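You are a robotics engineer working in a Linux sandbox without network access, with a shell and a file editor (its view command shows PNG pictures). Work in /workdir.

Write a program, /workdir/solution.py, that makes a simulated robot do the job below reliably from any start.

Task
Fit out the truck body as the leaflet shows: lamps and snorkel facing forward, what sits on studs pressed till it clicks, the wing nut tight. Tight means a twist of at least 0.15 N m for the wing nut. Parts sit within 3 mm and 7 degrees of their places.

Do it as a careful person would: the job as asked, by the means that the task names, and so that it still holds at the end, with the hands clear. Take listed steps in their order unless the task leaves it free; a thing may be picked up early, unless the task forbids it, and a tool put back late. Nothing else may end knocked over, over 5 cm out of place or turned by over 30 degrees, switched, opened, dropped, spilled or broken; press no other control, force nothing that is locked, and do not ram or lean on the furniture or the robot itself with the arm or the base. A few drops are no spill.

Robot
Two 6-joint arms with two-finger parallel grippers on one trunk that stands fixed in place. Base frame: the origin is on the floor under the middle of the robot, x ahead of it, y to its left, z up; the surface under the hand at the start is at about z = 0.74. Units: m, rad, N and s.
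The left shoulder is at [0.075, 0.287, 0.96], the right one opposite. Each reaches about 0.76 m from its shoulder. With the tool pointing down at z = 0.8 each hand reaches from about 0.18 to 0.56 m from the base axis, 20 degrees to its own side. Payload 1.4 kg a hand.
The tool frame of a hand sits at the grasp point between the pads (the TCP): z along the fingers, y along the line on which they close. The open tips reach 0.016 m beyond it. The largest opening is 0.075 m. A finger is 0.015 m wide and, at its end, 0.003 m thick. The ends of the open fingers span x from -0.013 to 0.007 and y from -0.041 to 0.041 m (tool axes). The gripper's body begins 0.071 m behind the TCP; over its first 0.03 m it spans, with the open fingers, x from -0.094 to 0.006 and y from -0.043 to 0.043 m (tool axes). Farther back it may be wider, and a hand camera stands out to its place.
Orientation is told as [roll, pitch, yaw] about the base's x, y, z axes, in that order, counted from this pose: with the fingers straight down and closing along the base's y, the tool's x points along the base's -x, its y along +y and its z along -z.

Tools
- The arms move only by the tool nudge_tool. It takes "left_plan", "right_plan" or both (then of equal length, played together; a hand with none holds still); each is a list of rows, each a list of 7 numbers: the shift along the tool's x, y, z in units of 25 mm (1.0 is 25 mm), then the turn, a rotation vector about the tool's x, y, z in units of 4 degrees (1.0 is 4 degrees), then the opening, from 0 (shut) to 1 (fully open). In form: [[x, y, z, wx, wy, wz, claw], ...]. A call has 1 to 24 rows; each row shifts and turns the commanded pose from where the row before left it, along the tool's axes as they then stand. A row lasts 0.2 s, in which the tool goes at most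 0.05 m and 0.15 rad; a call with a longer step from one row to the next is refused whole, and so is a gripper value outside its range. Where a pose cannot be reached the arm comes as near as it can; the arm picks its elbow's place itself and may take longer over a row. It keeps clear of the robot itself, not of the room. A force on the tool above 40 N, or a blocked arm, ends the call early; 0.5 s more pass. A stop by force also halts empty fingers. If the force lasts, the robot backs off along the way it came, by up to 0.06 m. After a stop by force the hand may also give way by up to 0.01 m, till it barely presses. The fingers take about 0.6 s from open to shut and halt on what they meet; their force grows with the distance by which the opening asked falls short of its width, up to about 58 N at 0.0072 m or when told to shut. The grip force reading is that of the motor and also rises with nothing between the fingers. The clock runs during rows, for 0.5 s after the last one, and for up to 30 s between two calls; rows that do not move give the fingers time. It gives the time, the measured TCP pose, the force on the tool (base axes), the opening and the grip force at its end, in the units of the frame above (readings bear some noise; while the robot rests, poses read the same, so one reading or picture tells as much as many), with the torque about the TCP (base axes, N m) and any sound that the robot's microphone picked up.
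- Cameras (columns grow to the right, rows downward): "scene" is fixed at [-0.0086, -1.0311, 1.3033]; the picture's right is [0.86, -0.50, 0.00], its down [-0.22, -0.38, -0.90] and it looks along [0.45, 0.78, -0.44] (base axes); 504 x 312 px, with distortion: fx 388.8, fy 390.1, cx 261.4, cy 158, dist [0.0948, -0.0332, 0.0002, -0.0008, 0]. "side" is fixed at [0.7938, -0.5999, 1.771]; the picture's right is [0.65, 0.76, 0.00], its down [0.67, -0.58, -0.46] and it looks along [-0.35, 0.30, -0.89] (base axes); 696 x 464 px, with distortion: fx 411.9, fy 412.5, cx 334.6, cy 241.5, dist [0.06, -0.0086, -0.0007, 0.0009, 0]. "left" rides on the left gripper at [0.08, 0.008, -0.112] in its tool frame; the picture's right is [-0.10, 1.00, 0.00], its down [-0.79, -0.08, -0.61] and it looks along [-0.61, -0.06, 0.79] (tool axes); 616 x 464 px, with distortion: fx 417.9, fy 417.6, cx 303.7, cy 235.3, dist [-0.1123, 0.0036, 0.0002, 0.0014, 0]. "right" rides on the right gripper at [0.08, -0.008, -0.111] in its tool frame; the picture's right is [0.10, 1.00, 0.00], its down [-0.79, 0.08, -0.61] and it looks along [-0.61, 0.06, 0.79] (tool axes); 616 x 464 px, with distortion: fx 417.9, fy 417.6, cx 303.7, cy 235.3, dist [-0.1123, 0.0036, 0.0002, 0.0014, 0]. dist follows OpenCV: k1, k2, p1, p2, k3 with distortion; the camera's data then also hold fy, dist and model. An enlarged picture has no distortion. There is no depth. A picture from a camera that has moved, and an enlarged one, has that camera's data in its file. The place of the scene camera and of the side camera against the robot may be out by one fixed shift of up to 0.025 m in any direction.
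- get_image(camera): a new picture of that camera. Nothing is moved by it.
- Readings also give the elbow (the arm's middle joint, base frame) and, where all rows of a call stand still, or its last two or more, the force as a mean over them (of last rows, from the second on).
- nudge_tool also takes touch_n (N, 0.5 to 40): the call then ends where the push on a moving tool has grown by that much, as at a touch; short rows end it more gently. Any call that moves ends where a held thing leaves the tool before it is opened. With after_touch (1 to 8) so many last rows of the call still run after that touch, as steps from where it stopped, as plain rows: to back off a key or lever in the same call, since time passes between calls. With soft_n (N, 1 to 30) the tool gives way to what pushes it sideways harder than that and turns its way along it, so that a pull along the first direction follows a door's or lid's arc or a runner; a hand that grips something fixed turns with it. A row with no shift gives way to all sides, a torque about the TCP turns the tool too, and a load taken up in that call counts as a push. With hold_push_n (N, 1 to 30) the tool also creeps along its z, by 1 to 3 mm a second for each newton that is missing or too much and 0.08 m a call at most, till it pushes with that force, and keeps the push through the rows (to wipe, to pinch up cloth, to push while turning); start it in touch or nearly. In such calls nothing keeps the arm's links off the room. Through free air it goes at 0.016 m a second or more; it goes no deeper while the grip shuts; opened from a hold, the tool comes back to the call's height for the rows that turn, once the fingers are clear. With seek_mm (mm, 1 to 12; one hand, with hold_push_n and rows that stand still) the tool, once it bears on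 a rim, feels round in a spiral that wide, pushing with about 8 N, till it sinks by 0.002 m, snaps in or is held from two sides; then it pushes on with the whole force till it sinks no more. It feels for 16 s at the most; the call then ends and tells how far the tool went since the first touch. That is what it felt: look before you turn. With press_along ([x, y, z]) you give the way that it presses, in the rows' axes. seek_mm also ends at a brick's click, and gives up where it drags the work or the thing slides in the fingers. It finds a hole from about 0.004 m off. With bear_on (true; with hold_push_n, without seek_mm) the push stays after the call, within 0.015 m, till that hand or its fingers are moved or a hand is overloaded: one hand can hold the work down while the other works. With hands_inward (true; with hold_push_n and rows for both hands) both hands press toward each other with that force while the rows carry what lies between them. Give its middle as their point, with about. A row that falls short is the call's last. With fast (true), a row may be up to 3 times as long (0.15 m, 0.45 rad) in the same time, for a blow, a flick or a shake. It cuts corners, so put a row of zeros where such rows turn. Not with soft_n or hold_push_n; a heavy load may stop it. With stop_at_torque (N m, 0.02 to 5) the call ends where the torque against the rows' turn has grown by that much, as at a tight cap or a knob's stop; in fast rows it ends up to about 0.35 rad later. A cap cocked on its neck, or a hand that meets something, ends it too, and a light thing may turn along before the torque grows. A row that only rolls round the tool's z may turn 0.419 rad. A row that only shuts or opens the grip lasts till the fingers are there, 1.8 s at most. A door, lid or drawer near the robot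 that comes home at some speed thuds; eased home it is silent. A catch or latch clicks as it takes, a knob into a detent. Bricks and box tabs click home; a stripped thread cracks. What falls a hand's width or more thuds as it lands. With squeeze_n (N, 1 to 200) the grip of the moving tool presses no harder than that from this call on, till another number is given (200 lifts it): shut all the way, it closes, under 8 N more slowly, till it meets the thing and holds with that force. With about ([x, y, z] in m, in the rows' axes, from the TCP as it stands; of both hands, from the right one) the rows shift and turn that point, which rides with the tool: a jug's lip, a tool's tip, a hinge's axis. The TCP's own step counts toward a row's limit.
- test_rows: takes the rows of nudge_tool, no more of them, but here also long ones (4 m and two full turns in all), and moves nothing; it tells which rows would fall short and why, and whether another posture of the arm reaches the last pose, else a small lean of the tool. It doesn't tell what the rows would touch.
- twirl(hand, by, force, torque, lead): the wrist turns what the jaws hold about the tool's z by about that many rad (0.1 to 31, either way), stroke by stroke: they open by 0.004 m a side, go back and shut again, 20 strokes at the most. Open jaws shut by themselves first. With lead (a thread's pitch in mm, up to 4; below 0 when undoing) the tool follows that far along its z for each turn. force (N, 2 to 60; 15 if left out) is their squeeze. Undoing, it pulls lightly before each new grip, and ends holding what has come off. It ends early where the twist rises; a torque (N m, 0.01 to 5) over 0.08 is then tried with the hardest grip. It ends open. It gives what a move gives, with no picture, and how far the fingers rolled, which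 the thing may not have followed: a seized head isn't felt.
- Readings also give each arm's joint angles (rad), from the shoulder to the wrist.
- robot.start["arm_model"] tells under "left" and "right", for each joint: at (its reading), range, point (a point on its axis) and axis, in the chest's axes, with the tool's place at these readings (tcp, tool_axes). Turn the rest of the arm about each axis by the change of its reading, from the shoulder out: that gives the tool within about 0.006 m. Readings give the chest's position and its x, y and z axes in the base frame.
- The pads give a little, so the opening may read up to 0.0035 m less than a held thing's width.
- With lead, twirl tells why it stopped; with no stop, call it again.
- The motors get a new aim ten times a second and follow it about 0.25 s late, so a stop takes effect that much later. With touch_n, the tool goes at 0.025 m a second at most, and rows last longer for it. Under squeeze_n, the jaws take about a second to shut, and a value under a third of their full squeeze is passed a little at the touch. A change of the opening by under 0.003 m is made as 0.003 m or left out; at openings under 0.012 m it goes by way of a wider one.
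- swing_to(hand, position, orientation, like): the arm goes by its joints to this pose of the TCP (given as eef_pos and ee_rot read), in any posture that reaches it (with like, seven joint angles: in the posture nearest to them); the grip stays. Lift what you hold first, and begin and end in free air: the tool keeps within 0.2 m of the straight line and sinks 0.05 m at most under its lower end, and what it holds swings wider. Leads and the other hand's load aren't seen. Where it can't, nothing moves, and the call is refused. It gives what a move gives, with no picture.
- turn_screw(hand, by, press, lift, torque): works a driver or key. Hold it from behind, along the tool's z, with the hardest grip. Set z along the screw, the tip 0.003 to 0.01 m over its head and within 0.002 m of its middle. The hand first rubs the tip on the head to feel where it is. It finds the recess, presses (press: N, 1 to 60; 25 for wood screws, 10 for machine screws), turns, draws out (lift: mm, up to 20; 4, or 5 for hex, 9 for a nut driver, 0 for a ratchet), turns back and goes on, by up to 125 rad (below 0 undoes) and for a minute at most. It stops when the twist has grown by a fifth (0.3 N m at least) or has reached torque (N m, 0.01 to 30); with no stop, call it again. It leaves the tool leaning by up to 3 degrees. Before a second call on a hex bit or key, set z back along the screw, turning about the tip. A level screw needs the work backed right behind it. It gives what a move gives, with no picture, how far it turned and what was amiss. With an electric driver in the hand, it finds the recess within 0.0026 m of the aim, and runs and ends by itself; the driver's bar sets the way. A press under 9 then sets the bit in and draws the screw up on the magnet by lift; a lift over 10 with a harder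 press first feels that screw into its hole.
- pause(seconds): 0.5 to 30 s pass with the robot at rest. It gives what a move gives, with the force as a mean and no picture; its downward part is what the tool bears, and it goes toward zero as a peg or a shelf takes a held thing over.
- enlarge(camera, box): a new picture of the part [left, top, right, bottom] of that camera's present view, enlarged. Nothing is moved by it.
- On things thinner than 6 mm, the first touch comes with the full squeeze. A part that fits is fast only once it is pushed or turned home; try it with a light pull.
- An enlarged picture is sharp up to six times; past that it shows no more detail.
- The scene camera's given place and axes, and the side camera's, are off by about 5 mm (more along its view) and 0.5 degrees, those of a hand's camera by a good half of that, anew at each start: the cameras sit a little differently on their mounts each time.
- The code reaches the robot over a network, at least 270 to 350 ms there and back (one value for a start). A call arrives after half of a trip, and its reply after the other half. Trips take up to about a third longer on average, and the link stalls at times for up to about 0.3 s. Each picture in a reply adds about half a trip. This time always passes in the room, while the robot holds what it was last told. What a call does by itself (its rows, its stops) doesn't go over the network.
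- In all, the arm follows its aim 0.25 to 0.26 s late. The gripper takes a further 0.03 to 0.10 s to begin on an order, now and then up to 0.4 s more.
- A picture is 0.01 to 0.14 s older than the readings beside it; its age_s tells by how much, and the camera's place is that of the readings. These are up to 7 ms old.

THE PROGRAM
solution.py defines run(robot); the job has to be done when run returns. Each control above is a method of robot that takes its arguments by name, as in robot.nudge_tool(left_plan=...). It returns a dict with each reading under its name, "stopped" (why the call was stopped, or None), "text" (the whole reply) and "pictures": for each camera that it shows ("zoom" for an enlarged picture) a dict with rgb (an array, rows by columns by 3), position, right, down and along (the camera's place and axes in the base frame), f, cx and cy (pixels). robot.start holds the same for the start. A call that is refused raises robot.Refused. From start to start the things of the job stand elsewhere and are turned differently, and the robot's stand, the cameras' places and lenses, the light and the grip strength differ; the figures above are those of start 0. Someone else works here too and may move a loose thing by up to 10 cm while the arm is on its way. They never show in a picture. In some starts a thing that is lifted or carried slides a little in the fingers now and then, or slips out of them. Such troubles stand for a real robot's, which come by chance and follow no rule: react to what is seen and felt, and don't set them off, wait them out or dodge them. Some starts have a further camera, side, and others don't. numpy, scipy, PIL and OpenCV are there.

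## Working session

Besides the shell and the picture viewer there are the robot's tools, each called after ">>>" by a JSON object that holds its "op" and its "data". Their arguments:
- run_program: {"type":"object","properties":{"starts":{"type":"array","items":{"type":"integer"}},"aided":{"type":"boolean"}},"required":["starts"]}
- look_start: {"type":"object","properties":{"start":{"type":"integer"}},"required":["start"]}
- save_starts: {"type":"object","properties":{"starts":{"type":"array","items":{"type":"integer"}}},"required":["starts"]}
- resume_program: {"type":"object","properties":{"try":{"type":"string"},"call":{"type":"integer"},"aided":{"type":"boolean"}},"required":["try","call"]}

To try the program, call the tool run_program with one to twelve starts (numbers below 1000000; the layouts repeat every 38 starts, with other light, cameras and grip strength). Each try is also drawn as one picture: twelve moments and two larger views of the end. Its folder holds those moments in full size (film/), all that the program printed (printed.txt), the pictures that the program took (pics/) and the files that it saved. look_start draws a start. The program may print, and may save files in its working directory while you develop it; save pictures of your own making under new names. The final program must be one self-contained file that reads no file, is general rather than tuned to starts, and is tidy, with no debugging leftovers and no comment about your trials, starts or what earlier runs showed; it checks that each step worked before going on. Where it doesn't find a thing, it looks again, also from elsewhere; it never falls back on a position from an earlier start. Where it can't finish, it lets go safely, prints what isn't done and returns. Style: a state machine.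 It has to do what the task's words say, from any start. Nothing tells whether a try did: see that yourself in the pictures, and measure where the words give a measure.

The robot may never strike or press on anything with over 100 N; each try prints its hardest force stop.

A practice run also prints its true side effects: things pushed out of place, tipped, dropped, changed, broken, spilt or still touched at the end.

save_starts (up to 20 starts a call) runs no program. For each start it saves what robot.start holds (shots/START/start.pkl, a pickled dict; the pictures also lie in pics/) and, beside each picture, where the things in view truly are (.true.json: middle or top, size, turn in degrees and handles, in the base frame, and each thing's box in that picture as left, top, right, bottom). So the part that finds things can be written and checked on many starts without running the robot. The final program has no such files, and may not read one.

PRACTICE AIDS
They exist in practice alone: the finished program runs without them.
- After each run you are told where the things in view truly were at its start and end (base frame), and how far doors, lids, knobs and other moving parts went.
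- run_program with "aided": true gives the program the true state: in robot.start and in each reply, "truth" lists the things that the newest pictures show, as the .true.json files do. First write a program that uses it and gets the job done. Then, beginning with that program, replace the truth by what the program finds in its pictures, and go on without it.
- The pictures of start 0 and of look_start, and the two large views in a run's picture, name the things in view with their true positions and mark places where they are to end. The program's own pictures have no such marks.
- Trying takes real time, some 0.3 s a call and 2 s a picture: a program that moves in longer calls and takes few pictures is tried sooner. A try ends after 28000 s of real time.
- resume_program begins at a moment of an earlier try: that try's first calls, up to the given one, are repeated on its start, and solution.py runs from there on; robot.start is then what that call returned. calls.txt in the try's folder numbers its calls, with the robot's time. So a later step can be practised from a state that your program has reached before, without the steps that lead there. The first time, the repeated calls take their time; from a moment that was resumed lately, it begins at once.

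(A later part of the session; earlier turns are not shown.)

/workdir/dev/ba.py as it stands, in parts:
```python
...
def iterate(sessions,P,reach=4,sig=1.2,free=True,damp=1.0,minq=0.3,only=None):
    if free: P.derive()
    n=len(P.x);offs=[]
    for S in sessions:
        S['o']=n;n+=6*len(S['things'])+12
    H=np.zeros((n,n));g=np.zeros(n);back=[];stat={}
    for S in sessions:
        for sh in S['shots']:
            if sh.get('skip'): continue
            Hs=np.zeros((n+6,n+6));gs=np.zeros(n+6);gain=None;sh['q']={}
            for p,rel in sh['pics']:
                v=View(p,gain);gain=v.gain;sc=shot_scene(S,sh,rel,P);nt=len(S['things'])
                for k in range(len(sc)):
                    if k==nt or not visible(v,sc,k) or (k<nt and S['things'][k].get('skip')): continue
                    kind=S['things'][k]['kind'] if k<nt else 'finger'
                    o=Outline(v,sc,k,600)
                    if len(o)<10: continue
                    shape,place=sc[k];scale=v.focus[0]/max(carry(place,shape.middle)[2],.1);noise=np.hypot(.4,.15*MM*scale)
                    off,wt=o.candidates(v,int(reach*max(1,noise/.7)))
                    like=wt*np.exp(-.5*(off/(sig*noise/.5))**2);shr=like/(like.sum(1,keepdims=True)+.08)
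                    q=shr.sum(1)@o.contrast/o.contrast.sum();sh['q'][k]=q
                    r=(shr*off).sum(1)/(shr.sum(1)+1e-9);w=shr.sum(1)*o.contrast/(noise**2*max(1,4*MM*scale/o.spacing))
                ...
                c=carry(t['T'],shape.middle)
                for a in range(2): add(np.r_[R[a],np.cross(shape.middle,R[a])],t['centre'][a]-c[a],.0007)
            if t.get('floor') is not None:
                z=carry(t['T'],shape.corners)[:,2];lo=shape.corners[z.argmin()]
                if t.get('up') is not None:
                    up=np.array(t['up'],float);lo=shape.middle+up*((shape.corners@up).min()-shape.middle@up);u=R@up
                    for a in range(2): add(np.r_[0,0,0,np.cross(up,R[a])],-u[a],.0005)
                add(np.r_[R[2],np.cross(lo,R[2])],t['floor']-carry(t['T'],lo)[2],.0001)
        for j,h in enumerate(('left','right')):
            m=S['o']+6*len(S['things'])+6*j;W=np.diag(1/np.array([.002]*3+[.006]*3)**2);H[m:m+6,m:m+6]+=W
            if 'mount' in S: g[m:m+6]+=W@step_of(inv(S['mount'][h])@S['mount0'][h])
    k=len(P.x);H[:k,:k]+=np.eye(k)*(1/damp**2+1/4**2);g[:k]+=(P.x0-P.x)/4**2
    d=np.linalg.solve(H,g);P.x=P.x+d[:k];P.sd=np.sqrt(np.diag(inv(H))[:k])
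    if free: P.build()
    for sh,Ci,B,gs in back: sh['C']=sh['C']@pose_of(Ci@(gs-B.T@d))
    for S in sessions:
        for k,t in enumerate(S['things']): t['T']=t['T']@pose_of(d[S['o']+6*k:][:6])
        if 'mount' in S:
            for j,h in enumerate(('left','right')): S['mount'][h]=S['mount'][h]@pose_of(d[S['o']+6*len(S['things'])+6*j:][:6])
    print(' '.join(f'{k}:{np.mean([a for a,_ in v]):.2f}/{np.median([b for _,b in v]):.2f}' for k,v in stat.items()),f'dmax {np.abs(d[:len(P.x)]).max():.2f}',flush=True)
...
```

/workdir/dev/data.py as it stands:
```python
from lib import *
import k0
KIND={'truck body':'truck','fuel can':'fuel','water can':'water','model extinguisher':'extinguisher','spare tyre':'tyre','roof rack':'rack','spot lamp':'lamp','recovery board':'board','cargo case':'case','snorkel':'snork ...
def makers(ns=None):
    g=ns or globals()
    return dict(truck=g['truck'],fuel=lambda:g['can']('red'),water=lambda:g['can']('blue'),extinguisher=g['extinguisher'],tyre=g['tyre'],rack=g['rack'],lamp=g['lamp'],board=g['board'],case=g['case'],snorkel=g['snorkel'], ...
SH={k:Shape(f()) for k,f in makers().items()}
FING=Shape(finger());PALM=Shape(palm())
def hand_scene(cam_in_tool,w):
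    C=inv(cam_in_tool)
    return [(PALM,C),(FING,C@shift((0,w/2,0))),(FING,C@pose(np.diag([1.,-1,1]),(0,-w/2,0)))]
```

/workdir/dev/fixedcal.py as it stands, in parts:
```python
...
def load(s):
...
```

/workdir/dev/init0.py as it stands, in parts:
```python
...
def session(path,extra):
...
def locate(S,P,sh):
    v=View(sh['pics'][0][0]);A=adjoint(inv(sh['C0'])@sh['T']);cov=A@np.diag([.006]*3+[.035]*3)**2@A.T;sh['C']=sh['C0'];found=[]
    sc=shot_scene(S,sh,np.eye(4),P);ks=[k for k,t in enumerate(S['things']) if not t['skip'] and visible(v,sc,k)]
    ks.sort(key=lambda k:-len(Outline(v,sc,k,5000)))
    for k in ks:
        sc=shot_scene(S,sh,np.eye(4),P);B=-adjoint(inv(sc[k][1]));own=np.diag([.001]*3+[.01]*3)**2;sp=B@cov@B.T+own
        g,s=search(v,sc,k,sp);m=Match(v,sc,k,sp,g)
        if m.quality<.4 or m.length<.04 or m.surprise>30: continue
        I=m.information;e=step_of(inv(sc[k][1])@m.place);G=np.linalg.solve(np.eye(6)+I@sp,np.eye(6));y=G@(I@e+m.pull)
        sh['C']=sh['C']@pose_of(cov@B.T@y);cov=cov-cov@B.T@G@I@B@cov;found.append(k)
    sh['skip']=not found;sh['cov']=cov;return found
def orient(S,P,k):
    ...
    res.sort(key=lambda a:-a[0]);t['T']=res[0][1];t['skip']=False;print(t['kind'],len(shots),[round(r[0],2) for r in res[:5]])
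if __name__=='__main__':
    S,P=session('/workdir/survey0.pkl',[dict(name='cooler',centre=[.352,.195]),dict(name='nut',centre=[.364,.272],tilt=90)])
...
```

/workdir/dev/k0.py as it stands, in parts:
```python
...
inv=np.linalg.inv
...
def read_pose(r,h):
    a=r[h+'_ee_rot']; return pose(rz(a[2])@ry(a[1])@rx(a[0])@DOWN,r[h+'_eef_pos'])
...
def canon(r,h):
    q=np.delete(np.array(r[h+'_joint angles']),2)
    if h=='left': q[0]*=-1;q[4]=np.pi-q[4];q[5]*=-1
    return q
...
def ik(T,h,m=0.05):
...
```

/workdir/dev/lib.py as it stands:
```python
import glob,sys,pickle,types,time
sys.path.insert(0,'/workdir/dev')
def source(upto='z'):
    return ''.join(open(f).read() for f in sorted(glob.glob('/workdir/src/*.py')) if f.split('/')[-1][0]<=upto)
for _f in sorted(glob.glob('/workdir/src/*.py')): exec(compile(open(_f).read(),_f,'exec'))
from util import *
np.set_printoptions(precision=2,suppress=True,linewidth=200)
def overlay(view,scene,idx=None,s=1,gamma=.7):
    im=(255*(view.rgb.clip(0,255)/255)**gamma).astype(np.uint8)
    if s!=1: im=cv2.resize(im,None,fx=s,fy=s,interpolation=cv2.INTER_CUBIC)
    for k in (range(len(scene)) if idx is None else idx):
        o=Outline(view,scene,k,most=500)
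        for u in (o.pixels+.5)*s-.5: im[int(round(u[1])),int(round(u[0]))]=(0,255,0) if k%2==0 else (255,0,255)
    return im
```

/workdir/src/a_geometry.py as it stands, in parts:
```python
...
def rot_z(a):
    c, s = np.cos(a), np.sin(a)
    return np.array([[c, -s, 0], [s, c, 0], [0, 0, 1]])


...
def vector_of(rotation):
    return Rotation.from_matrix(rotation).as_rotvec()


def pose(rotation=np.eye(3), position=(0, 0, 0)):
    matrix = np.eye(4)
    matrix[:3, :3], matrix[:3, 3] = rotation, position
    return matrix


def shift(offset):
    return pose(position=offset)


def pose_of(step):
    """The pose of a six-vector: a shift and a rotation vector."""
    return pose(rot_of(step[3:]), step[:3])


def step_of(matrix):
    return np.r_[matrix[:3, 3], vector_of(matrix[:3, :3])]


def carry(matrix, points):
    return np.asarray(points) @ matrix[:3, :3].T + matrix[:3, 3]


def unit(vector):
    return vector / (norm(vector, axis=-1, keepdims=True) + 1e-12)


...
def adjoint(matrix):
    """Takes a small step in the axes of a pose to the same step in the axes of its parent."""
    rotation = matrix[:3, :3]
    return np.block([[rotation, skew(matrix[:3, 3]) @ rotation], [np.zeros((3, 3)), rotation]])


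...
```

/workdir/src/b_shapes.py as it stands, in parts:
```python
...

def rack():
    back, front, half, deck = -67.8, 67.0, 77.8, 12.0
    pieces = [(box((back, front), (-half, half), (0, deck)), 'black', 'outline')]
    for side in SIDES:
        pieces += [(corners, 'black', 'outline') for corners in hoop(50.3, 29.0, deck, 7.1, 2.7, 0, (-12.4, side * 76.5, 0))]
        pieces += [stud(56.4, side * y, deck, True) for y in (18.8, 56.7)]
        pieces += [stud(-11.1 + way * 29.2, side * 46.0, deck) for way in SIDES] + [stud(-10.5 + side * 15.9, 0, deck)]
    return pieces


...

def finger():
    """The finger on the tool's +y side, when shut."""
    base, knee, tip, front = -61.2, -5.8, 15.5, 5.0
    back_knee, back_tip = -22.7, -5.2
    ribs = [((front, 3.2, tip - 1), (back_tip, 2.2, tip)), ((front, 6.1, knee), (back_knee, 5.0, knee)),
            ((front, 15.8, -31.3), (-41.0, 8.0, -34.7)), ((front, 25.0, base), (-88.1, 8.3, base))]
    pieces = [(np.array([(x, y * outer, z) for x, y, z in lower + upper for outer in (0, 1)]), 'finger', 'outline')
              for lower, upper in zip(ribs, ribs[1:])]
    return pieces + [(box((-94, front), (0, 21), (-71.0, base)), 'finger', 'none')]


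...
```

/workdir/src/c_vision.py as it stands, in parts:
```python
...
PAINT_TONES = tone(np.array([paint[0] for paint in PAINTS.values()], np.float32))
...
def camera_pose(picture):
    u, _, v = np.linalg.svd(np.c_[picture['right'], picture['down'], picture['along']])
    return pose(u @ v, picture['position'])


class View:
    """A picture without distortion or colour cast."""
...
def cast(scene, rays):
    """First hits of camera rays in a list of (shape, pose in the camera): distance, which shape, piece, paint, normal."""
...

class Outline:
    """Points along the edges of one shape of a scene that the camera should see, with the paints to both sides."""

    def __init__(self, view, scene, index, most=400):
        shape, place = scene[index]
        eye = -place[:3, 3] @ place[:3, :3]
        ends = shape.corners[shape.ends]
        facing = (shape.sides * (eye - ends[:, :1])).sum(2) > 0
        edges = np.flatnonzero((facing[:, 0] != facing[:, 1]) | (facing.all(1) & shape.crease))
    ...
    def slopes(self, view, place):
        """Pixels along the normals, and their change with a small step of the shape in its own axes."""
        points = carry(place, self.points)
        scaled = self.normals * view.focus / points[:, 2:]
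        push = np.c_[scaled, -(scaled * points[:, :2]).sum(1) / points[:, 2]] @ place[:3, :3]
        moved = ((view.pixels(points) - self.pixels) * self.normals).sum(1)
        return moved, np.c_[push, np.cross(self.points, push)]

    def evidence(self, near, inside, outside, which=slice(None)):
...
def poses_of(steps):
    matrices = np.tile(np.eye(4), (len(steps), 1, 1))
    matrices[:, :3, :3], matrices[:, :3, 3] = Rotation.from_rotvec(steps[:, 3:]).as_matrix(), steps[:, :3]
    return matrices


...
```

View /workdir/tmp/a.png

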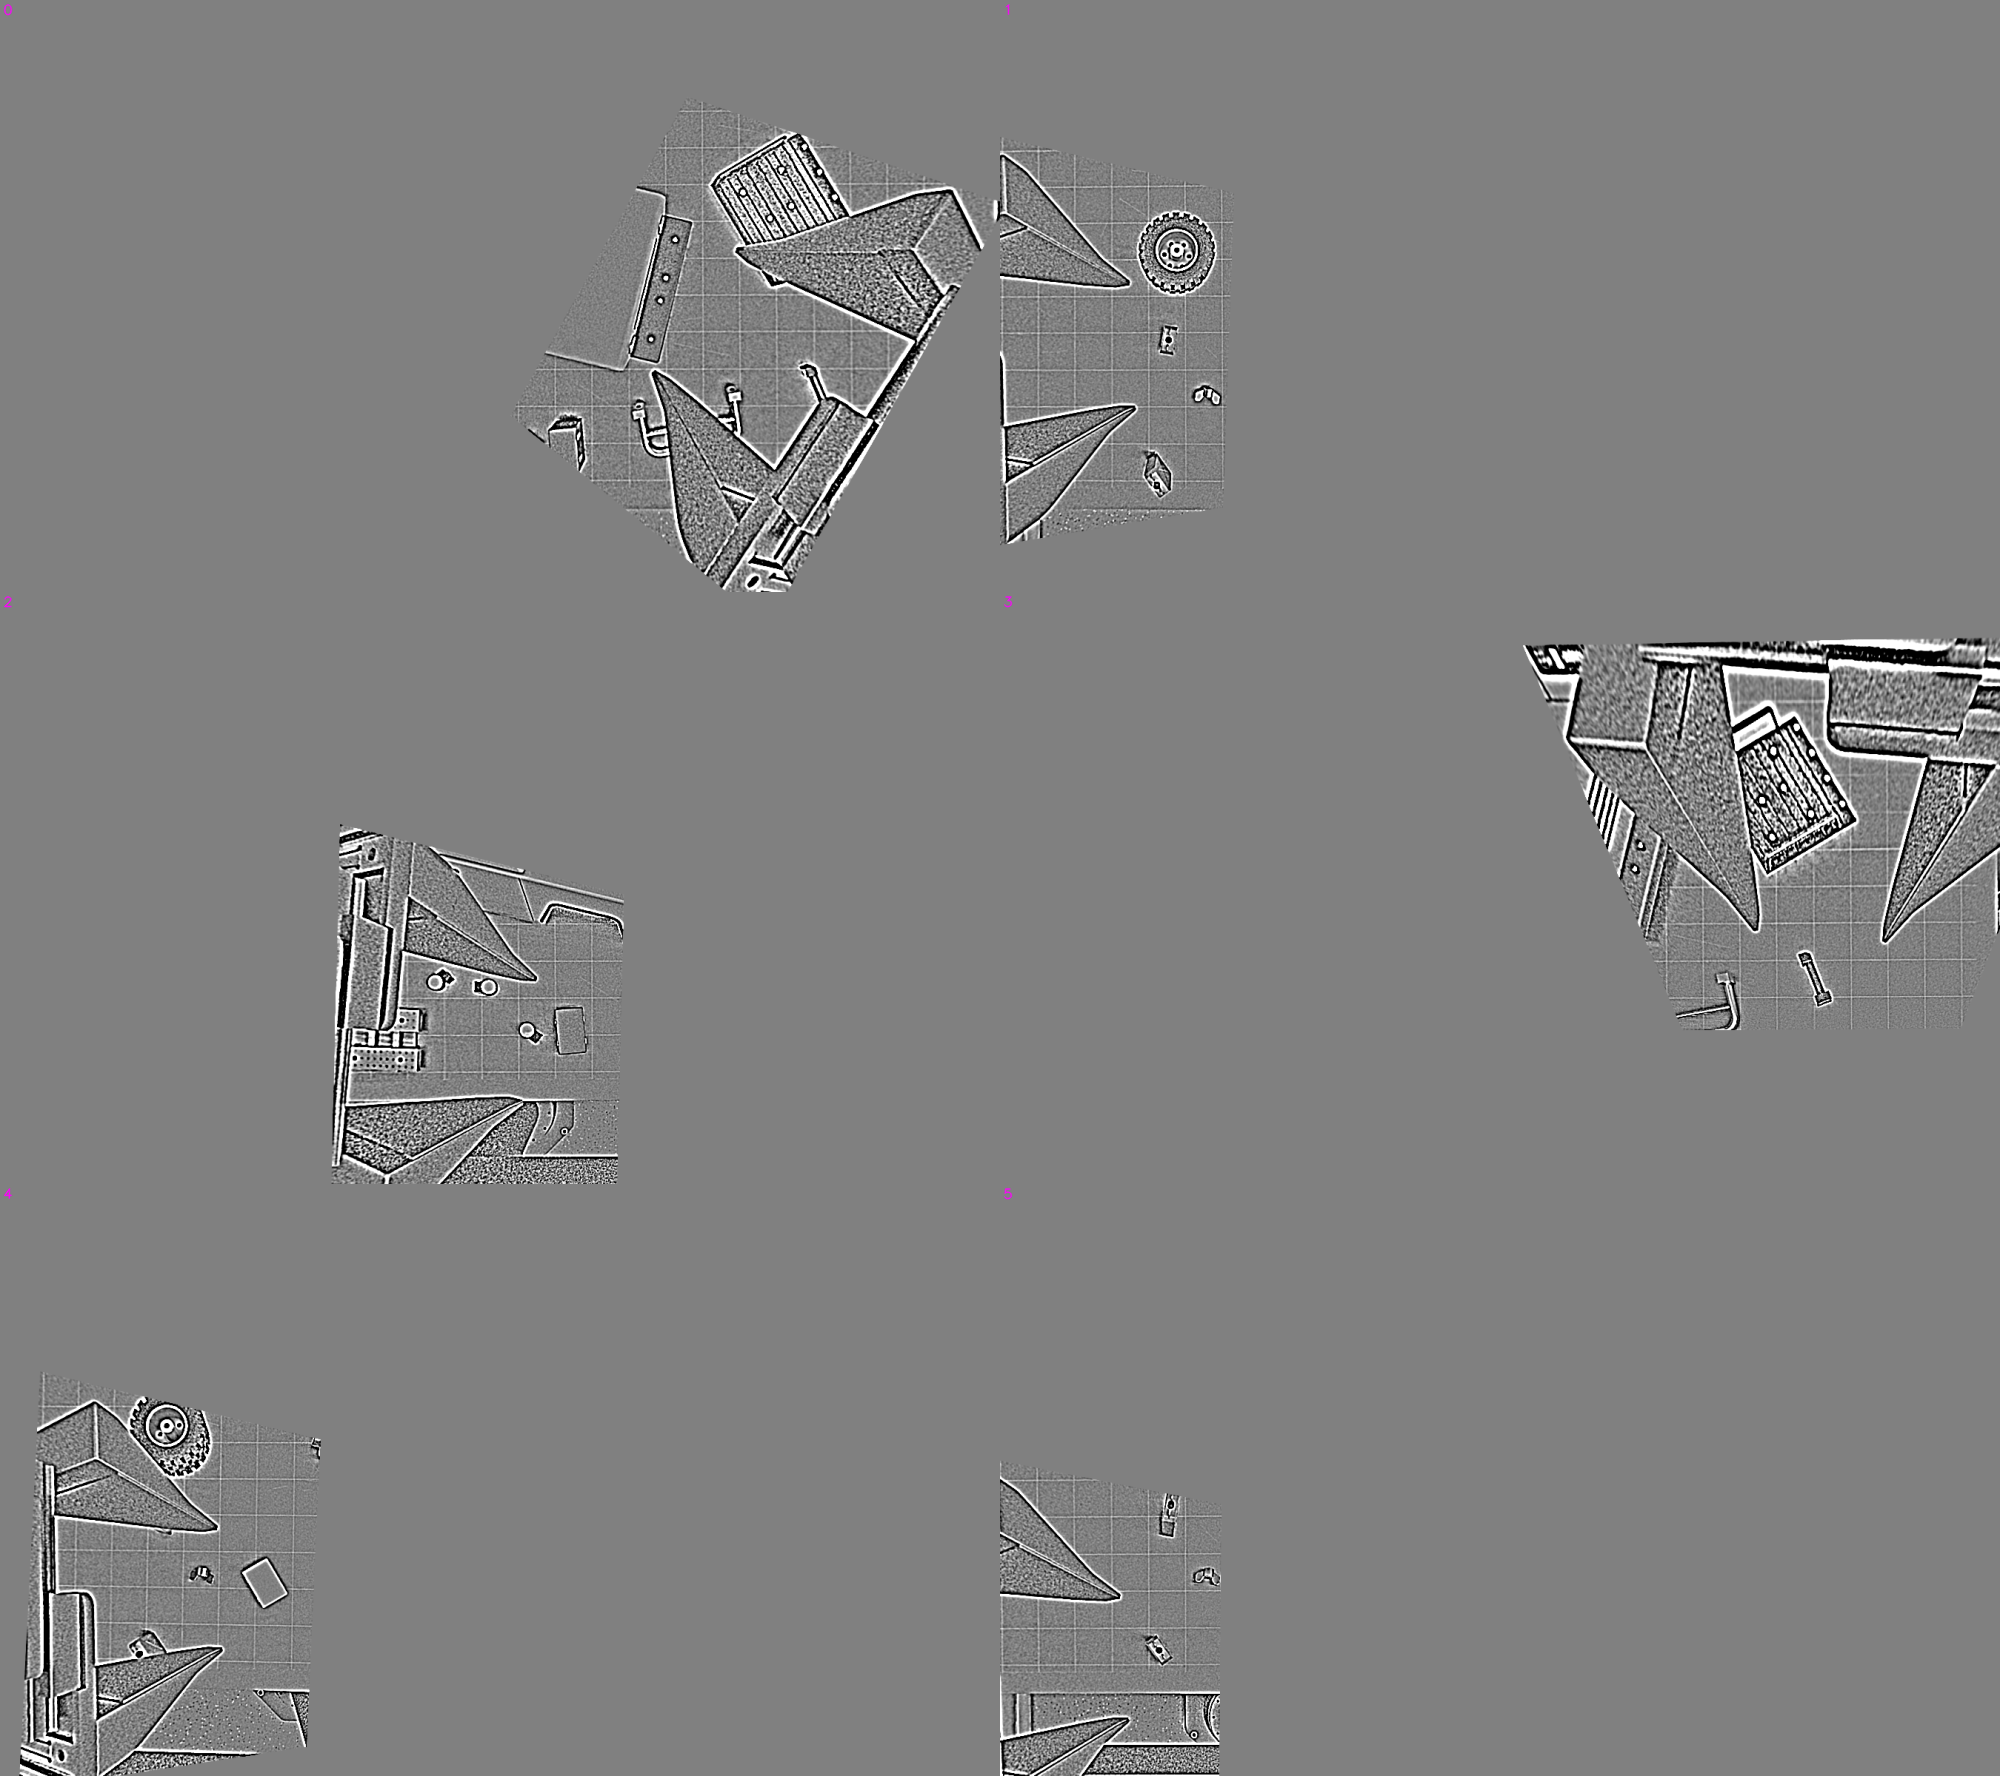

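```bash
cd /workdir && cat >> src/c_vision.py <<'E'


PITCH = 0.05


def ridges(view):
    """Points on the faint bright lines that are printed on the table, and the directions across them."""
    light = cv2.GaussianBlur(view.tones[..., 0], (0, 0), 1.0)
    dx, dy, dxx, dxy, dyy = (cv2.Sobel(light, cv2.CV_32F, a, b) / scale for a, b, scale in ((1, 0, 8), (0, 1, 8), (2, 0, 4), (1, 1, 4), (0, 2, 4)))
    plain = (np.abs(view.tones[..., 1:]).max(-1) < 0.045) & (np.abs(light - PAINT_TONES[0, 0]) < 0.5) & (np.hypot(dx, dy) < 0.03)
    plain = cv2.erode(plain.astype(np.uint8), np.ones((7, 7), np.uint8), borderValue=0) > 0
    if plain.sum() < 2000:
        return np.zeros((0, 2)), np.zeros((0, 2))
    split = np.hypot((dxx - dyy) / 2, dxy)
    bend = split - (dxx + dyy) / 2
    rows, columns = np.nonzero(plain & (bend > 6 * np.median(np.abs(dxx[plain]))) & (split > 0.35 * bend))
    angle = 0.5 * np.arctan2(-2 * dxy[rows, columns], (dyy - dxx)[rows, columns])
    across = np.c_[np.cos(angle), np.sin(angle)]
    offsets = across * ((across[:, 0] * dx[rows, columns] + across[:, 1] * dy[rows, columns]) / bend[rows, columns])[:, None]
    keep = np.flatnonzero(np.abs(offsets).max(1) < 0.55)
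    keep = keep[::max(1, len(keep) // 1200)]
    return (np.c_[columns, rows] + offsets)[keep], across[keep]


def on_plane(place, rays):
    """Where camera rays meet the ground plane of a pose (or of each of many), in the axes of that pose."""
    turned, eye = rays @ place[..., :3, :3], -place[..., None, :3, 3] @ place[..., :3, :3]
    return eye - turned * eye[..., 2:] / np.minimum(turned[..., 2:], -0.02)


class GridMatch:
    """The pose of the table's printed grid in a view."""

    def __init__(self, view, expected, spread, hidden_by=()):
        self.place, self.quality, self.length = expected, 0.0, 0.0
        pixels, across = ridges(view)
        rays = view.rays(pixels)
        keep = (norm(carry(expected, on_plane(expected, rays)), axis=1) < 0.75) & (cast(hidden_by, rays)[1] < 0)
        pixels, across, rays = pixels[keep], across[keep], rays[keep]
        if len(pixels) < 60:
            return
        ways = unit(on_plane(expected, view.rays(pixels + across[:, ::-1] * (1, -1))) - on_plane(expected, rays))
        if spread[5, 5] > 0.1:
            self.place = expected = expected @ pose(rot_z(np.angle(((ways[:, 0] + 1j * ways[:, 1]) ** 4).sum()) / 4))
            ways = unit(on_plane(expected, view.rays(pixels + across[:, ::-1] * (1, -1))) - on_plane(expected, rays))
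        axes = (np.abs(ways[:, 0]) > np.abs(ways[:, 1])).astype(int)
        straight = np.abs(ways).max(1) > 0.94
        pixels, rays, axes = pixels[straight], rays[straight], axes[straight]
        if len(pixels) < 60:
            return
        self.place = self.lock(rays, axes, spread)
        stiffness, rows = inv(spread), np.arange(len(rays))
        for sigma in (4, 3, 2, 1.5, 1, 0.7, 0.7, 0.7):
            points = on_plane(self.place, rays)
            points[rows, axes] = np.round(points[rows, axes] / PITCH) * PITCH
            seen = carry(self.place, points)
            along = view.pixels(seen + 1e-4 * self.place[:3, :3].T[1 - axes]) - view.pixels(seen)
            normals = unit(along[:, ::-1] * (1, -1))
            misses = ((pixels - view.pixels(seen)) * normals).sum(1)
            slopes = pixel_slopes(view, self.place, points, normals)
            shares = np.exp(-0.5 * (misses / sigma) ** 2)
            trust = shares / (0.4 ** 2 * max(6, shares.sum() / 60))
            self.information, self.pull = slopes.T * trust @ slopes, slopes.T @ (trust * misses)
            back = step_of(inv(self.place) @ expected)
            step = np.linalg.solve(self.information + stiffness, self.pull + stiffness @ back)
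            self.place, self.pull = self.place @ pose_of(step), self.pull - self.information @ step
        self.quality, self.length, self.surprise = shares.mean(), shares.sum(), back @ stiffness @ back

    def lock(self, rays, axes, spread):
        """Tries poses till the points fall in step with the lines; of the equal shifts it takes the likeliest."""
        some = np.arange(0, len(rays), max(1, len(rays) // 200))
        eye = shift(inv(self.place)[:3, 3] * (1, 1, 0))
        local = adjoint(inv(eye)) @ spread @ adjoint(inv(eye)).T
        scales = np.minimum(np.sqrt(np.diag(local)), (0, 0, 0.02, 0.05, 0.05, 0.05))
        random, best = np.random.default_rng(0), np.zeros(6)
        for count, share in ((500, 1.2), (150, 0.5), (100, 0.2)):
            steps = best + np.vstack([np.zeros(6), share * scales * random.normal(size=(count, 6))])
            places = self.place @ eye @ poses_of(steps) @ inv(eye)
            waves = np.exp(2j * np.pi / PITCH * on_plane(places, rays[some])[:, np.arange(len(some)), axes[some]])
            sums = np.stack([waves[:, axes[some] == axis].sum(1) for axis in (0, 1)], 1)
            k = np.abs(sums).sum(1).argmax()
            best = steps[k]
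        options = [places[k] @ shift((*(np.angle(sums[k]) / (2 * np.pi) + cells) * PITCH, 0)) for cells in itertools.product((-1, 0, 1), repeat=2)]
        steps = np.array([step_of(inv(self.place) @ option) for option in options])
        return options[(np.linalg.solve(spread, steps.T).T * steps).sum(1).argmin()]
E
python - <<'E'
s=open('/workdir/src/c_vision.py').read()
s=s.replace('''        points = carry(place, self.points)
        scaled = self.normals * view.focus / points[:, 2:]
        push = np.c_[scaled, -(scaled * points[:, :2]).sum(1) / points[:, 2]] @ place[:3, :3]
        moved = ((view.pixels(points) - self.pixels) * self.normals).sum(1)
        return moved, np.c_[push, np.cross(self.points, push)]
''','''        moved = ((view.pixels(carry(place, self.points)) - self.pixels) * self.normals).sum(1)
        return moved, pixel_slopes(view, place, self.points, self.normals)
''')
s=s.replace('''class Outline:''','''def pixel_slopes(view, place, points, normals):
    seen = carry(place, points)
    scaled = normals * view.focus / seen[:, 2:]
    push = np.c_[scaled, -(scaled * seen[:, :2]).sum(1) / seen[:, 2]] @ place[:3, :3]
    return np.c_[push, np.cross(points, push)]


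class Outline:''')
open('/workdir/src/c_vision.py','w').write(s)
E
export OMP_NUM_THREADS=1 OPENBLAS_NUM_THREADS=1; cat > /tmp/v.py <<'E'
import sys;sys.path.insert(0,'/workdir/dev')
from data import *
for s in range(38):
    st=pickle.load(open(f'/workdir/shots/{s}/start.pkl','rb'));o=''
    for h in('left','right'):
        p=st['pictures'][h];v=View(p);C=camera_pose(p);T=k0.read_pose(st,h);G=shift((.4,T[1,3],.74));A=adjoint(inv(G)@T)
        sp=A@np.diag([.008]*3+[.05]*3)**2@A.T+np.diag([1,1,0,0,0,1]);t=time.time()
        m=GridMatch(v,inv(C)@G,sp,hand_scene(inv(T)@C,.075));Tt=inv(m.place)@inv(C)@T
        o+=f' | q{m.quality:.2f} n{m.length:4.0f} dz{(Tt[2,3]+.74-T[2,3])*1e3:5.1f} tilt{np.arccos((C@m.place)[2,2])/DEG:4.1f} yaw{vector_of((C@m.place)[:3,:3])[2]/DEG:5.1f} {time.time()-t:.2f}s'
    print(s,o)
E
python /tmp/v.py
```

```text
0  | q0.90 n1187 dz -0.9 tilt 1.8 yaw  1.0 0.07s | q0.89 n1078 dz -2.4 tilt 1.9 yaw  0.1 0.05s
1  | q0.89 n1232 dz -5.6 tilt 1.0 yaw -2.6 0.05s | q0.84 n1823 dz -4.1 tilt 2.6 yaw  0.1 0.05s
2  | q0.87 n1079 dz  2.8 tilt 2.3 yaw  1.1 0.04s | q0.83 n 894 dz  1.3 tilt 3.6 yaw  1.0 0.04s
3  | q0.89 n1551 dz -7.0 tilt 3.8 yaw  0.3 0.04s | q0.82 n1184 dz -6.5 tilt 2.0 yaw  3.0 0.04s
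4  | q0.70 n 896 dz -3.7 tilt 5.5 yaw  0.7 0.04s | q0.78 n 969 dz  0.6 tilt 2.4 yaw  0.8 0.04s
5  | q0.88 n1078 dz  1.2 tilt 5.7 yaw -2.2 0.04s | q0.89 n1509 dz  5.3 tilt 2.3 yaw  2.8 0.04s
6  | q0.89 n1502 dz -3.2 tilt 0.5 yaw  1.4 0.04s | q0.86 n1083 dz  4.1 tilt 3.9 yaw -4.6 0.04s
7  | q0.89 n1037 dz -9.2 tilt 1.3 yaw  2.3 0.04s | q0.90 n1198 dz  2.5 tilt 1.3 yaw  1.3 0.04s
8  | q0.88 n1645 dz  1.0 tilt 3.7 yaw  0.3 0.04s | q0.89 n1201 dz -1.7 tilt 1.5 yaw  1.3 0.04s
9  | q0.88 n 754 dz -3.2 tilt 1.8 yaw -2.5 0.04s | q0.90 n1450 dz  0.9 tilt 3.0 yaw -1.3 0.04s
10  | q0.85 n 962 dz -3.4 tilt 3.3 yaw  0.2 0.04s | q0.72 n1111 dz -1.8 tilt 0.4 yaw -1.3 0.04s
11  | q0.88 n1029 dz -4.7 tilt 3.6 yaw -2.6 0.04s | q0.84 n1429 dz  0.8 tilt 3.6 yaw  1.9 0.04s
12  | q0.90 n1163 dz -0.7 tilt 1.7 yaw  2.9 0.04s | q0.90 n1047 dz -1.1 tilt 0.7 yaw  3.1 0.04s
13  | q0.87 n1393 dz  2.2 tilt 1.1 yaw -4.1 0.04s | q0.88 n1833 dz -5.6 tilt 3.8 yaw  4.7 0.04s
14  | q0.88 n1085 dz -3.2 tilt 1.3 yaw  3.1 0.04s | q0.87 n 782 dz  1.4 tilt 3.1 yaw  0.5 0.05s
15  | q0.87 n2006 dz -3.4 tilt 3.6 yaw  0.8 0.05s | q0.88 n1106 dz  2.7 tilt 2.9 yaw -3.3 0.04s
16  | q0.90 n1181 dz  1.2 tilt 1.2 yaw -1.2 0.06s | q0.90 n1220 dz -4.5 tilt 1.1 yaw  2.3 0.06s
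17  | q0.90 n 921 dz -4.9 tilt 3.5 yaw  0.6 0.04s | q0.86 n1584 dz  2.1 tilt 2.7 yaw -1.8 0.06s
18  | q0.72 n 809 dz -1.3 tilt 1.0 yaw  2.9 0.07s | q0.81 n1066 dz  1.7 tilt 5.0 yaw  5.1 0.06s
19  | q0.88 n1113 dz -1.2 tilt 2.0 yaw -0.2 0.06s | q0.89 n 488 dz  2.8 tilt 2.3 yaw  1.7 0.06s
20  | q0.80 n 893 dz  1.9 tilt 1.4 yaw  0.6 0.06s | q0.81 n1236 dz  1.8 tilt 1.0 yaw  0.4 0.06s
21  | q0.89 n1425 dz -1.6 tilt 5.3 yaw  1.1 0.06s | q0.90 n1349 dz -0.6 tilt 0.1 yaw  1.7 0.06s
22  | q0.80 n1006 dz -3.4 tilt 3.3 yaw -0.5 0.06s | q0.90 n1214 dz  2.4 tilt 4.3 yaw -1.1 0.05s
23  | q0.84 n 976 dz -1.2 tilt 3.1 yaw -0.1 0.06s | q0.86 n1415 dz -1.4 tilt 3.3 yaw -0.0 0.06s
24  | q0.90 n1206 dz -3.0 tilt 2.7 yaw -3.2 0.05s | q0.88 n1853 dz  3.6 tilt 1.6 yaw -3.1 0.06s
25  | q0.88 n1041 dz -1.7 tilt 2.8 yaw  1.0 0.06s | q0.88 n1124 dz -2.6 tilt 5.3 yaw -1.8 0.05s
26  | q0.89 n1080 dz -0.3 tilt 2.1 yaw  0.3 0.06s | q0.90 n1230 dz -4.9 tilt 2.5 yaw  0.7 0.06s
27  | q0.84 n 991 dz  0.6 tilt 2.6 yaw -1.4 0.05s | q0.82 n1544 dz -2.4 tilt 0.7 yaw  0.0 0.04s
28  | q0.90 n1260 dz -0.2 tilt 1.5 yaw -1.3 0.04s | q0.88 n1023 dz -0.3 tilt 1.8 yaw  1.9 0.04s
29  | q0.92 n1386 dz -1.7 tilt 2.8 yaw  2.6 0.04s | q0.89 n2038 dz  1.2 tilt 1.4 yaw  0.3 0.04s
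30  | q0.87 n1361 dz  0.1 tilt 1.5 yaw -1.5 0.04s | q0.87 n1081 dz -1.8 tilt 0.3 yaw  0.4 0.04s
31  | q0.89 n1834 dz  2.3 tilt 1.1 yaw -2.4 0.04s | q0.84 n1030 dz  3.7 tilt 1.7 yaw  2.3 0.04s
32  | q0.88 n1423 dz  0.8 tilt 2.7 yaw  1.0 0.04s | q0.82 n 995 dz -2.0 tilt 1.3 yaw  1.5 0.04s
33  | q0.87 n 951 dz  5.7 tilt 1.3 yaw  1.2 0.04s | q0.84 n1188 dz  0.1 tilt 1.5 yaw -0.4 0.04s
34  | q0.81 n 974 dz  4.0 tilt 1.3 yaw -0.5 0.05s | q0.79 n 898 dz -0.4 tilt 2.4 yaw -0.5 0.06s
35  | q0.90 n1336 dz -0.2 tilt 3.0 yaw -2.1 0.05s | q0.91 n1656 dz -3.5 tilt 0.5 yaw -4.4 0.04s
36  | q0.89 n1549 dz -0.4 tilt 0.7 yaw  2.7 0.06s | q0.85 n1699 dz  1.9 tilt 1.3 yaw -0.9 0.05s
37  | q0.85 n1115 dz -1.1 tilt 3.3 yaw -2.5 0.06s | q0.87 n 835 dz -2.8 tilt 1.6 yaw  2.2 0.05s
```

```bash
cd /workdir/dev && export OMP_NUM_THREADS=1 OPENBLAS_NUM_THREADS=1 && cp ../tmp/b_shapes_v0.py /tmp/v0.py && python - <<'E'
s=open('ba.py').read()
s=s.replace("S['o']=n;n+=6*len(S['things'])+12","S['o']=n;n+=6*len(S['things'])+18;S['go']=n-6")
s=s.replace("""                for k in range(len(sc)):
                    if k==nt""","""                if 'dist' in p and sh.get('hand') and 'grid' in S:
                    e=inv(sh['C'])@S['grid'];A=adjoint(inv(e));gm=GridMatch(v,e,A@np.diag([.003]*3+[.01]*3)**2@A.T,sc[nt:])
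                    if gm.quality>.4:
                        y=gm.information@step_of(inv(e)@gm.place)+gm.pull;J=np.c_[np.eye(6),-A];cols=list(range(S['go'],S['go']+6))+list(range(n,n+6))
                        Hs[np.ix_(cols,cols)]+=J.T@gm.information@J;gs[cols]+=J.T@y;stat.setdefault('grid',[]).append((gm.quality,0));sh['q']['grid']=gm.quality
                for k in range(len(sc)):
                    if k==nt""")
s=s.replace("""        for j,h in enumerate(('left','right')):
            m=S['o']+6*len""","""        H[S['go']:S['go']+6,S['go']:S['go']+6]+=np.diag([1e2,1e2,1e14,1e14,1e14,1e2])
        for j,h in enumerate(('left','right')):
            m=S['o']+6*len""")
s=s.replace("""        if 'mount' in S:
            for j""","""        if 'grid' in S: S['grid']=S['grid']@pose_of(d[S['go']:S['go']+6])
        if 'mount' in S:
            for j""")
open('ba.py','w').write(s)
s=open('init0.py').read()
s=s.replace("""    for k in ks:
""","""    if 'grid' in S:
        e=inv(sh['C'])@S['grid'];B=-adjoint(inv(e));sp=B@cov@B.T+np.eye(6)*1e-8;m=GridMatch(v,e,sp,sc[len(S['things']):])
        if m.quality>.5 and m.length>150 and m.surprise<30:
            A=adjoint(inv(sh['C'])@sh['T']);sh['C']=S['grid']@inv(m.place);B=-adjoint(inv(m.place));cov=inv(inv(cov)+B.T@m.information@B)+np.diag([.0005]*3+[.001]*3)**2;found.append('grid')
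    for k in ks:
""")
s=s[:s.index("if __name__")]+'''def find_grid(S,P):
    sh=max([s for s in S['shots'] if not s['skip']],key=lambda s:-np.trace(s['cov'][:3,:3])+(s['name']=='truck_front'));v=View(sh['pics'][0][0]);G=shift((.45,0,.74));e=inv(sh['C'])@G;A=adjoint(inv(e))
    m=GridMatch(v,e,A@sh['cov']@A.T+np.diag([1,1,0,0,0,1]));T=sh['C']@m.place;print('grid',m.quality,T[:3,3])
    yaw=vector_of(T[:3,:3])[2];c=carry(T,np.round(carry(inv(T),sh['C'][:3,3])/.05)*.05*(1,1,0));G=pose(rot_z(yaw),(c[0],c[1],.74));S['grid']=G@shift(np.round(carry(inv(G),(.45,0,.74))/.05)*.05)
def setup(path,extra,out):
    S,P=session(path,extra)
    print([len(locate(S,P,sh)) for sh in S['shots'][:12]]);
    for sh in S['shots'][12:]: sh['skip']=True
    find_grid(S,P)
    for it in range(2):
        print([len(locate(S,P,sh)) for sh in S['shots']]);iterate([S],P,6,2,False)
    for k,t in enumerate(S['things']):
        if t['skip']: orient(S,P,k)
    for it in range(3): iterate([S],P,6,2,False)
    pickle.dump(S,open(f'/workdir/{out}.pkl','wb'));print(S['grid'])
if __name__=='__main__': setup('/workdir/survey0.pkl',[dict(name='cooler',centre=[.352,.195]),dict(name='nut',centre=[.364,.272],tilt=90)],'S0')
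'''
open('init0.py','w').write(s)
# keep the refined truck and finger, restore the parts
new=open('../src/b_shapes.py').read();old=open('/tmp/v0.py').read()
open('../src/b_shapes.py','w').write(new[:new.index('def rack')]+old[old.index('def rack'):old.index('def finger')]+new[new.index('def finger'):])
E
time python init0.py; cat > /tmp/e.py <<'E'
import sys;sys.path.insert(0,'/workdir/dev')
from ba import *
S=pickle.load(open('/workdir/S0.pkl','rb'))
for h in('left','right'):
  print(step_of(inv(S['mount0'][h])@S['mount'][h])*np.r_[[1e3]*3,[1/DEG]*3])
  for i,sh in enumerate(S['shots']):
    if sh['hand']==h and i%2==0:
        Tt=sh['C']@inv(S['mount'][h]);q=k0.canon(sh['read'],h);qt=k0.ik(Tt,h,-.3)
        print(i,q,step_of(inv(sh['T'])@Tt)*np.r_[[1e3]*3,[1/DEG]*3],None if qt is None else (qt-q)/DEG,round(sh['q'].get('grid',0),2))
E
python /tmp/e.py
```

```text
[3, 3, 2, 1, 3, 1, 3, 2, 3, 4, 2, 6]
grid 0.8806275725724595 [ 0.5  -0.05  0.74]
[4, 4, 3, 3, 4, 2, 4, 3, 5, 5, 3, 7, 6, 2, 4, 4, 6, 4, 3, 4, 3, 3, 4, 4, 3, 5, 4, 5, 3, 7, 3, 4, 4, 3, 3, 3, 4, 4, 5, 4, 5, 3, 3, 3, 2, 4, 3, 2, 3, 3, 4, 4, 5, 4, 4, 4, 5, 4, 5, 4, 5, 3, 3, 1, 3, 2, 3, 3, 3, 1, 4, 2, 3, 2, 3, 4, 4, 4, 3, 4, 7, 4]
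grid:0.87/0.00 truck:0.77/0.80 rack:0.80/0.97 case:0.81/0.58 finger:0.66/0.62 board:0.76/0.73 fuel:0.75/0.70 tyre:0.75/1.22 water:0.76/0.84 extinguisher:0.77/0.60 dmax 0.00
[4, 4, 3, 3, 4, 2, 4, 3, 5, 5, 3, 7, 6, 2, 4, 4, 6, 4, 3, 4, 3, 3, 4, 4, 3, 5, 4, 4, 3, 8, 3, 4, 4, 3, 3, 3, 4, 4, 5, 4, 5, 3, 3, 3, 2, 4, 3, 2, 3, 3, 4, 4, 5, 4, 4, 4, 5, 4, 5, 4, 5, 3, 3, 1, 3, 2, 3, 3, 3, 1, 4, 2, 3, 2, 3, 5, 4, 4, 3, 4, 7, 4]
grid:0.87/0.00 truck:0.80/0.58 rack:0.80/0.97 case:0.82/0.47 finger:0.73/0.57 board:0.79/0.40 fuel:0.79/0.45 tyre:0.77/1.15 water:0.84/0.50 extinguisher:0.77/0.61 dmax 0.00
lamp 3 [np.float64(1.09), np.float64(1.05), np.float64(0.9), np.float64(0.89), np.float64(0.84)]
lamp 3 [np.float64(1.34), np.float64(1.32), np.float64(1.25), np.float64(1.19), np.float64(1.03)]
lamp 1 [np.float64(0.57), np.float64(0.57), np.float64(0.51), np.float64(0.46), np.float64(0.41)]
lamp 3 [np.float64(1.32), np.float64(1.29), np.float64(1.15), np.float64(1.05), np.float64(0.96)]
snorkel 3 [np.float64(1.82), np.float64(1.67), np.float64(1.63), np.float64(1.57), np.float64(1.51)]
winch 3 [np.float64(1.18), np.float64(1.05), np.float64(1.03), np.float64(0.99), np.float64(0.99)]
bull_bar 3 [np.float64(0.13), np.float64(0.12), np.float64(0.12), np.float64(0.12), np.float64(0.11)]
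cooler 3 [np.float64(0.87), np.float64(0.86), np.float64(0.85), np.float64(0.82), np.float64(0.8)]
nut 3 [np.float64(0.92), np.float64(0.91), np.float64(0.91), np.float64(0.89), np.float64(0.89)]
grid:0.87/0.00 truck:0.81/0.43 rack:0.81/0.89 case:0.82/0.42 snorkel:0.85/0.80 bull_bar:0.82/0.83 finger:0.78/0.46 lamp:0.75/0.69 board:0.80/0.34 winch:0.72/0.82 fuel:0.80/0.43 tyre:0.78/1.13 water:0.85/0.33 cooler:0.52/0.93 nut:0.51/1.01 extinguisher:0.78/0.52 dmax 0.00
grid:0.87/0.00 truck:0.81/0.42 rack:0.81/0.88 case:0.83/0.42 snorkel:0.86/0.76 bull_bar:0.82/0.81 finger:0.84/0.40 lamp:0.76/0.54 board:0.80/0.34 winch:0.74/0.71 fuel:0.80/0.44 tyre:0.78/1.12 water:0.85/0.36 cooler:0.53/1.01 nut:0.52/0.99 extinguisher:0.79/0.51 dmax 0.00
grid:0.87/0.00 truck:0.81/0.42 rack:0.81/0.89 case:0.83/0.43 snorkel:0.86/0.67 bull_bar:0.82/0.79 finger:0.87/0.40 lamp:0.76/0.52 board:0.80/0.35 winch:0.76/0.68 fuel:0.81/0.42 tyre:0.78/1.11 water:0.85/0.37 cooler:0.54/0.99 nut:0.52/1.00 extinguisher:0.79/0.53 dmax 0.00
[[ 1.    0.    0.    0.45]
 [-0.    1.    0.   -0.  ]
 [-0.   -0.    1.    0.74]
 [ 0.    0.    0.    1.  ]]
[ 1.41  2.71 -1.51  1.29 -1.29  0.45]
6 [-0.6   0.73  0.99  0.9   2.08  1.31] [ 3.41 -2.28  3.08 -0.34  0.48 -0.33] [-0.15 -0.55  2.07 -1.75 -0.62 -0.61] 0.9
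12 [-0.35  0.6   1.24  0.71  2.25  1.92] [ 0.5  -3.63  4.44  0.34 -0.31 -0.62] [-0.14  0.46  0.38 -0.39  0.06 -0.48] 0.9
14 [-0.87  0.64  0.87  1.03  1.29  1.62] [-2.59 -1.15  1.7  -0.11  0.07  0.55] [-0.29 -0.42  1.55 -1.24 -0.22  0.34] 0.88
18 [-0.81  0.81  0.94  1.1   1.03  1.76] [-1.8   0.84  0.64 -0.11  0.02  0.52] [-0.22 -0.05  0.57 -0.63 -0.1   0.45] 0.89
20 [-0.63  0.64  1.2   0.93  1.34 -1.46] [ 2.61  2.89  2.56 -1.67 -2.1   0.49] [-1.01  1.38 -1.81  2.26 -2.68 -0.86] 0.87
24 [-0.86  0.69  1.18  1.02  1.01  1.71] [-2.25  0.69  0.77 -0.15  0.15  0.62] [-0.2  -0.03  0.62 -0.74 -0.23  0.44] 0.88
26 [-0.26  0.61  1.23  1.    1.94 -0.16] [ 2.2   2.79  1.39 -2.18 -0.65 -0.37] [-0.53 -1.07  1.91 -1.37 -2.44 -0.99] 0.85
28 [-0.52  0.36  1.58  0.73  1.51 -1.07] [ 0.81  2.8   1.9  -2.14 -2.04 -0.06] [-1.06  0.36 -0.34  0.96 -3.25 -1.13] 0.85
30 [ 0.39  0.59  1.38  1.33  1.91 -1.24] [ 2.28 -0.93  1.71 -1.24 -1.4   0.06] [-1.1   0.75 -1.42  1.11 -1.64 -0.67] 0.88
32 [0.14 0.43 1.49 1.22 1.72 1.43] [ 0.87 -0.13 -0.52 -0.54 -0.77 -0.36] [ 0.37 -0.55  0.77 -0.76  0.69 -0.1 ] 0.91
34 [ 0.69  0.13  2.03  1.26  1.85 -0.95] [ 0.91  0.2   0.9  -1.22 -0.92 -0.02] [-1.05  0.18 -0.38  0.35 -1.15 -0.97] 0.86
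36 [0.35 0.17 1.9  1.3  1.7  1.19] [ 1.58  1.42 -0.39 -1.09 -0.87 -0.03] [ 0.58 -1.03  1.   -1.14  0.2   0.35] 0.88
38 [-0.46  0.85  0.93  1.21  1.23  1.9 ] [ 0.66  0.05  0.12 -0.27 -0.72  0.02] [ 0.27 -0.17  0.09 -0.1   0.82  0.39] 0.87
40 [-0.18  0.74  1.03  1.1   1.69  1.56] [ 1.64 -0.54 -0.34 -0.43 -0.3  -0.47] [ 0.25 -0.68  1.2  -1.01  0.37 -0.26] 0.87
42 [-0.26  0.67  1.29  1.09  1.21  1.75] [-1.84  0.72 -0.2  -0.47 -0.49  0.09] [-0.04 -0.31  0.55 -0.65  0.58  0.16] 0.87
44 [-0.03  0.79  0.94  1.33  1.46 -1.16] [ 0.94  0.49  0.58 -1.33 -1.54 -0.25] [-0.73  0.75 -1.16  1.2  -1.93 -1.2 ] 0.9
50 [-0.52  0.22  1.92  1.    1.94 -1.65] [-1.66  0.84  1.97 -1.22 -2.51 -0.23] [-0.96  0.85 -1.37  1.76 -2.34 -0.71] 0.83
52 [-0.85  0.17  1.86  0.99  1.65  0.44] [ 3.19  2.2   0.46 -1.98  0.35 -0.32] [-0.45 -0.9   1.19 -1.03 -1.96 -0.66] 0.87
54 [-0.46  0.38  1.7   1.09  1.94 -1.58] [-0.56  0.57  2.42 -1.37 -2.62 -0.23] [-1.09  1.01 -1.75  1.87 -2.51 -0.88] 0.8
56 [-0.75  0.3   1.69  1.03  1.66  0.55] [ 3.26  2.06  0.76 -1.84  0.18 -0.31] [-0.28 -0.93  1.57 -1.46 -1.63 -0.59] 0.85
74 [ 0.11  0.14  2.02  1.03  1.94 -1.54] [ 0.04 -0.36  0.62 -1.43 -1.65 -0.25] [-0.79  1.05 -1.6   1.71 -1.56 -0.61] 0.79
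76 [-0.17  0.14  1.92  1.09  1.71 -1.65] [ 1.78  0.09  2.01 -1.16 -2.33 -0.3 ] [-1.52  1.13 -1.34  1.44 -2.15 -1.73] 0.8
78 [-0.07  0.38  1.65  1.24  1.56 -0.15] [-1.45  1.31 -0.55 -1.74 -0.97 -0.05] [-0.62 -0.33  0.29 -0.52 -1.75 -0.69] 0.88
80 [-0.26  0.18  1.89  1.08  1.46  1.37] [ 1.31 -0.08 -1.59 -0.93 -0.13 -0.39] [ 0.08 -0.82  0.68 -0.7  -0.08 -0.27] 0.87
[-1.38  2.82  1.63  1.6   0.23 -0.28]
0 [-0.39  0.5   1.33  1.27  1.2   1.8 ] [-0.55  0.67 -4.66 -0.68  0.73 -0.22] [-0.45 -0.82  0.62 -0.61 -0.63 -0.37] 0.88
2 [-0.17  0.29  1.57  1.04  1.48 -1.57] [ 1.9  -0.06 -1.37  1.8  -3.14  0.55] [-1.76 -1.6   1.94 -1.96 -3.54 -0.98] 0.9
4 [ 0.25  0.39  1.55  1.07  2.   -1.19] [-0.98  2.34  1.61  0.54 -3.14  1.06] [-0.79 -2.    2.49 -2.57 -2.85 -0.6 ] 0.9
8 [ 0.51  0.34  1.33  1.33  1.92 -1.86] [-5.27  0.8  -0.19  1.95 -2.43  0.75] [-0.37 -1.62  1.84 -1.52 -2.95  0.02] 0.89
10 [ 0.86  0.07  2.02  0.84  2.4  -0.56] [-0.85  5.76 -0.31 -0.67 -2.58  1.17] [ 0.17 -2.3   2.45 -2.79 -1.86 -0.61] 0.91
16 [-0.09  0.44  1.27  1.15  0.92 -1.7 ] [-1.65  0.04 -2.17  1.79 -2.9  -0.51] [-1.15 -1.33  2.6  -2.14 -3.44 -0.85] 0.9
22 [ 0.39  0.74  0.97  1.03  1.32 -1.29] [-1.88  2.27 -0.5   1.18 -3.08 -0.09] [-0.65 -2.9   5.58 -4.46 -2.82 -0.22] 0.88
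46 [-0.14  0.79  1.1   0.93  1.91 -1.62] [ 0.97  0.23  1.58  1.4  -3.54  0.69] [-1.27 -1.86  2.84 -2.61 -4.08 -0.94] 0.87
48 [-0.27  0.85  1.    1.02  1.7  -1.87] [ 3.66  1.94  1.22  2.   -2.75  0.79] [-1.49 -1.61  2.74 -2.33 -3.57 -0.78] 0.85
58 [ 0.71  0.33  1.81  1.28  1.85 -0.71] [-4.52  4.5   3.68  0.08 -3.54  1.24] [-0.15 -2.26  2.75 -3.33 -2.21  0.32] 0.88
60 [ 0.6  -0.17  2.24  0.98  1.77 -1.2 ] [-4.25  2.91  1.02  1.11 -3.37  0.64] [-0.68 -2.48  1.81 -1.77 -2.83 -0.44] 0.87
62 [-0.61  0.75  1.06  1.42  1.66 -0.52] [-0.7  -4.52  3.15 -0.94 -3.75  0.58] [-1.57 -2.45  3.92 -4.36 -2.56 -1.15] 0.88
64 [-0.56  0.44  1.56  1.1   1.68 -1.84] [ 3.65 -0.05  3.49  2.2  -3.56  0.76] [-2.23 -0.72  1.09 -1.68 -4.22 -1.56] 0.86
66 [ 0.26 -0.23  2.39  1.08  1.94 -1.18] [-3.83  2.33  1.83  0.74 -3.38  1.21] [-1.17 -2.26  1.04 -1.15 -2.82 -0.64] 0.8
68 [ 0.08 -0.03  2.19  1.17  1.84 -1.57] [-2.59  0.18  2.84  2.01 -3.48  1.24] [-1.77 -2.04  1.32 -1.8  -3.11 -1.11] 0.82
70 [-0.26  0.29  1.76  1.21  1.59 -0.15] [ 0.29 -0.3   2.3  -1.57 -3.81  0.68] [-1.18 -3.12  3.59 -3.93 -2.   -0.57] 0.88
72 [-0.12 -0.01  2.1   1.01  1.68 -1.76] [-0.25  0.92  0.53  2.43 -3.06  0.88] [-2.1  -1.85  1.35 -1.46 -3.61 -1.35] 0.84
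real	1m54.102s
user	1m54.716s
sys	0m1.934s
```

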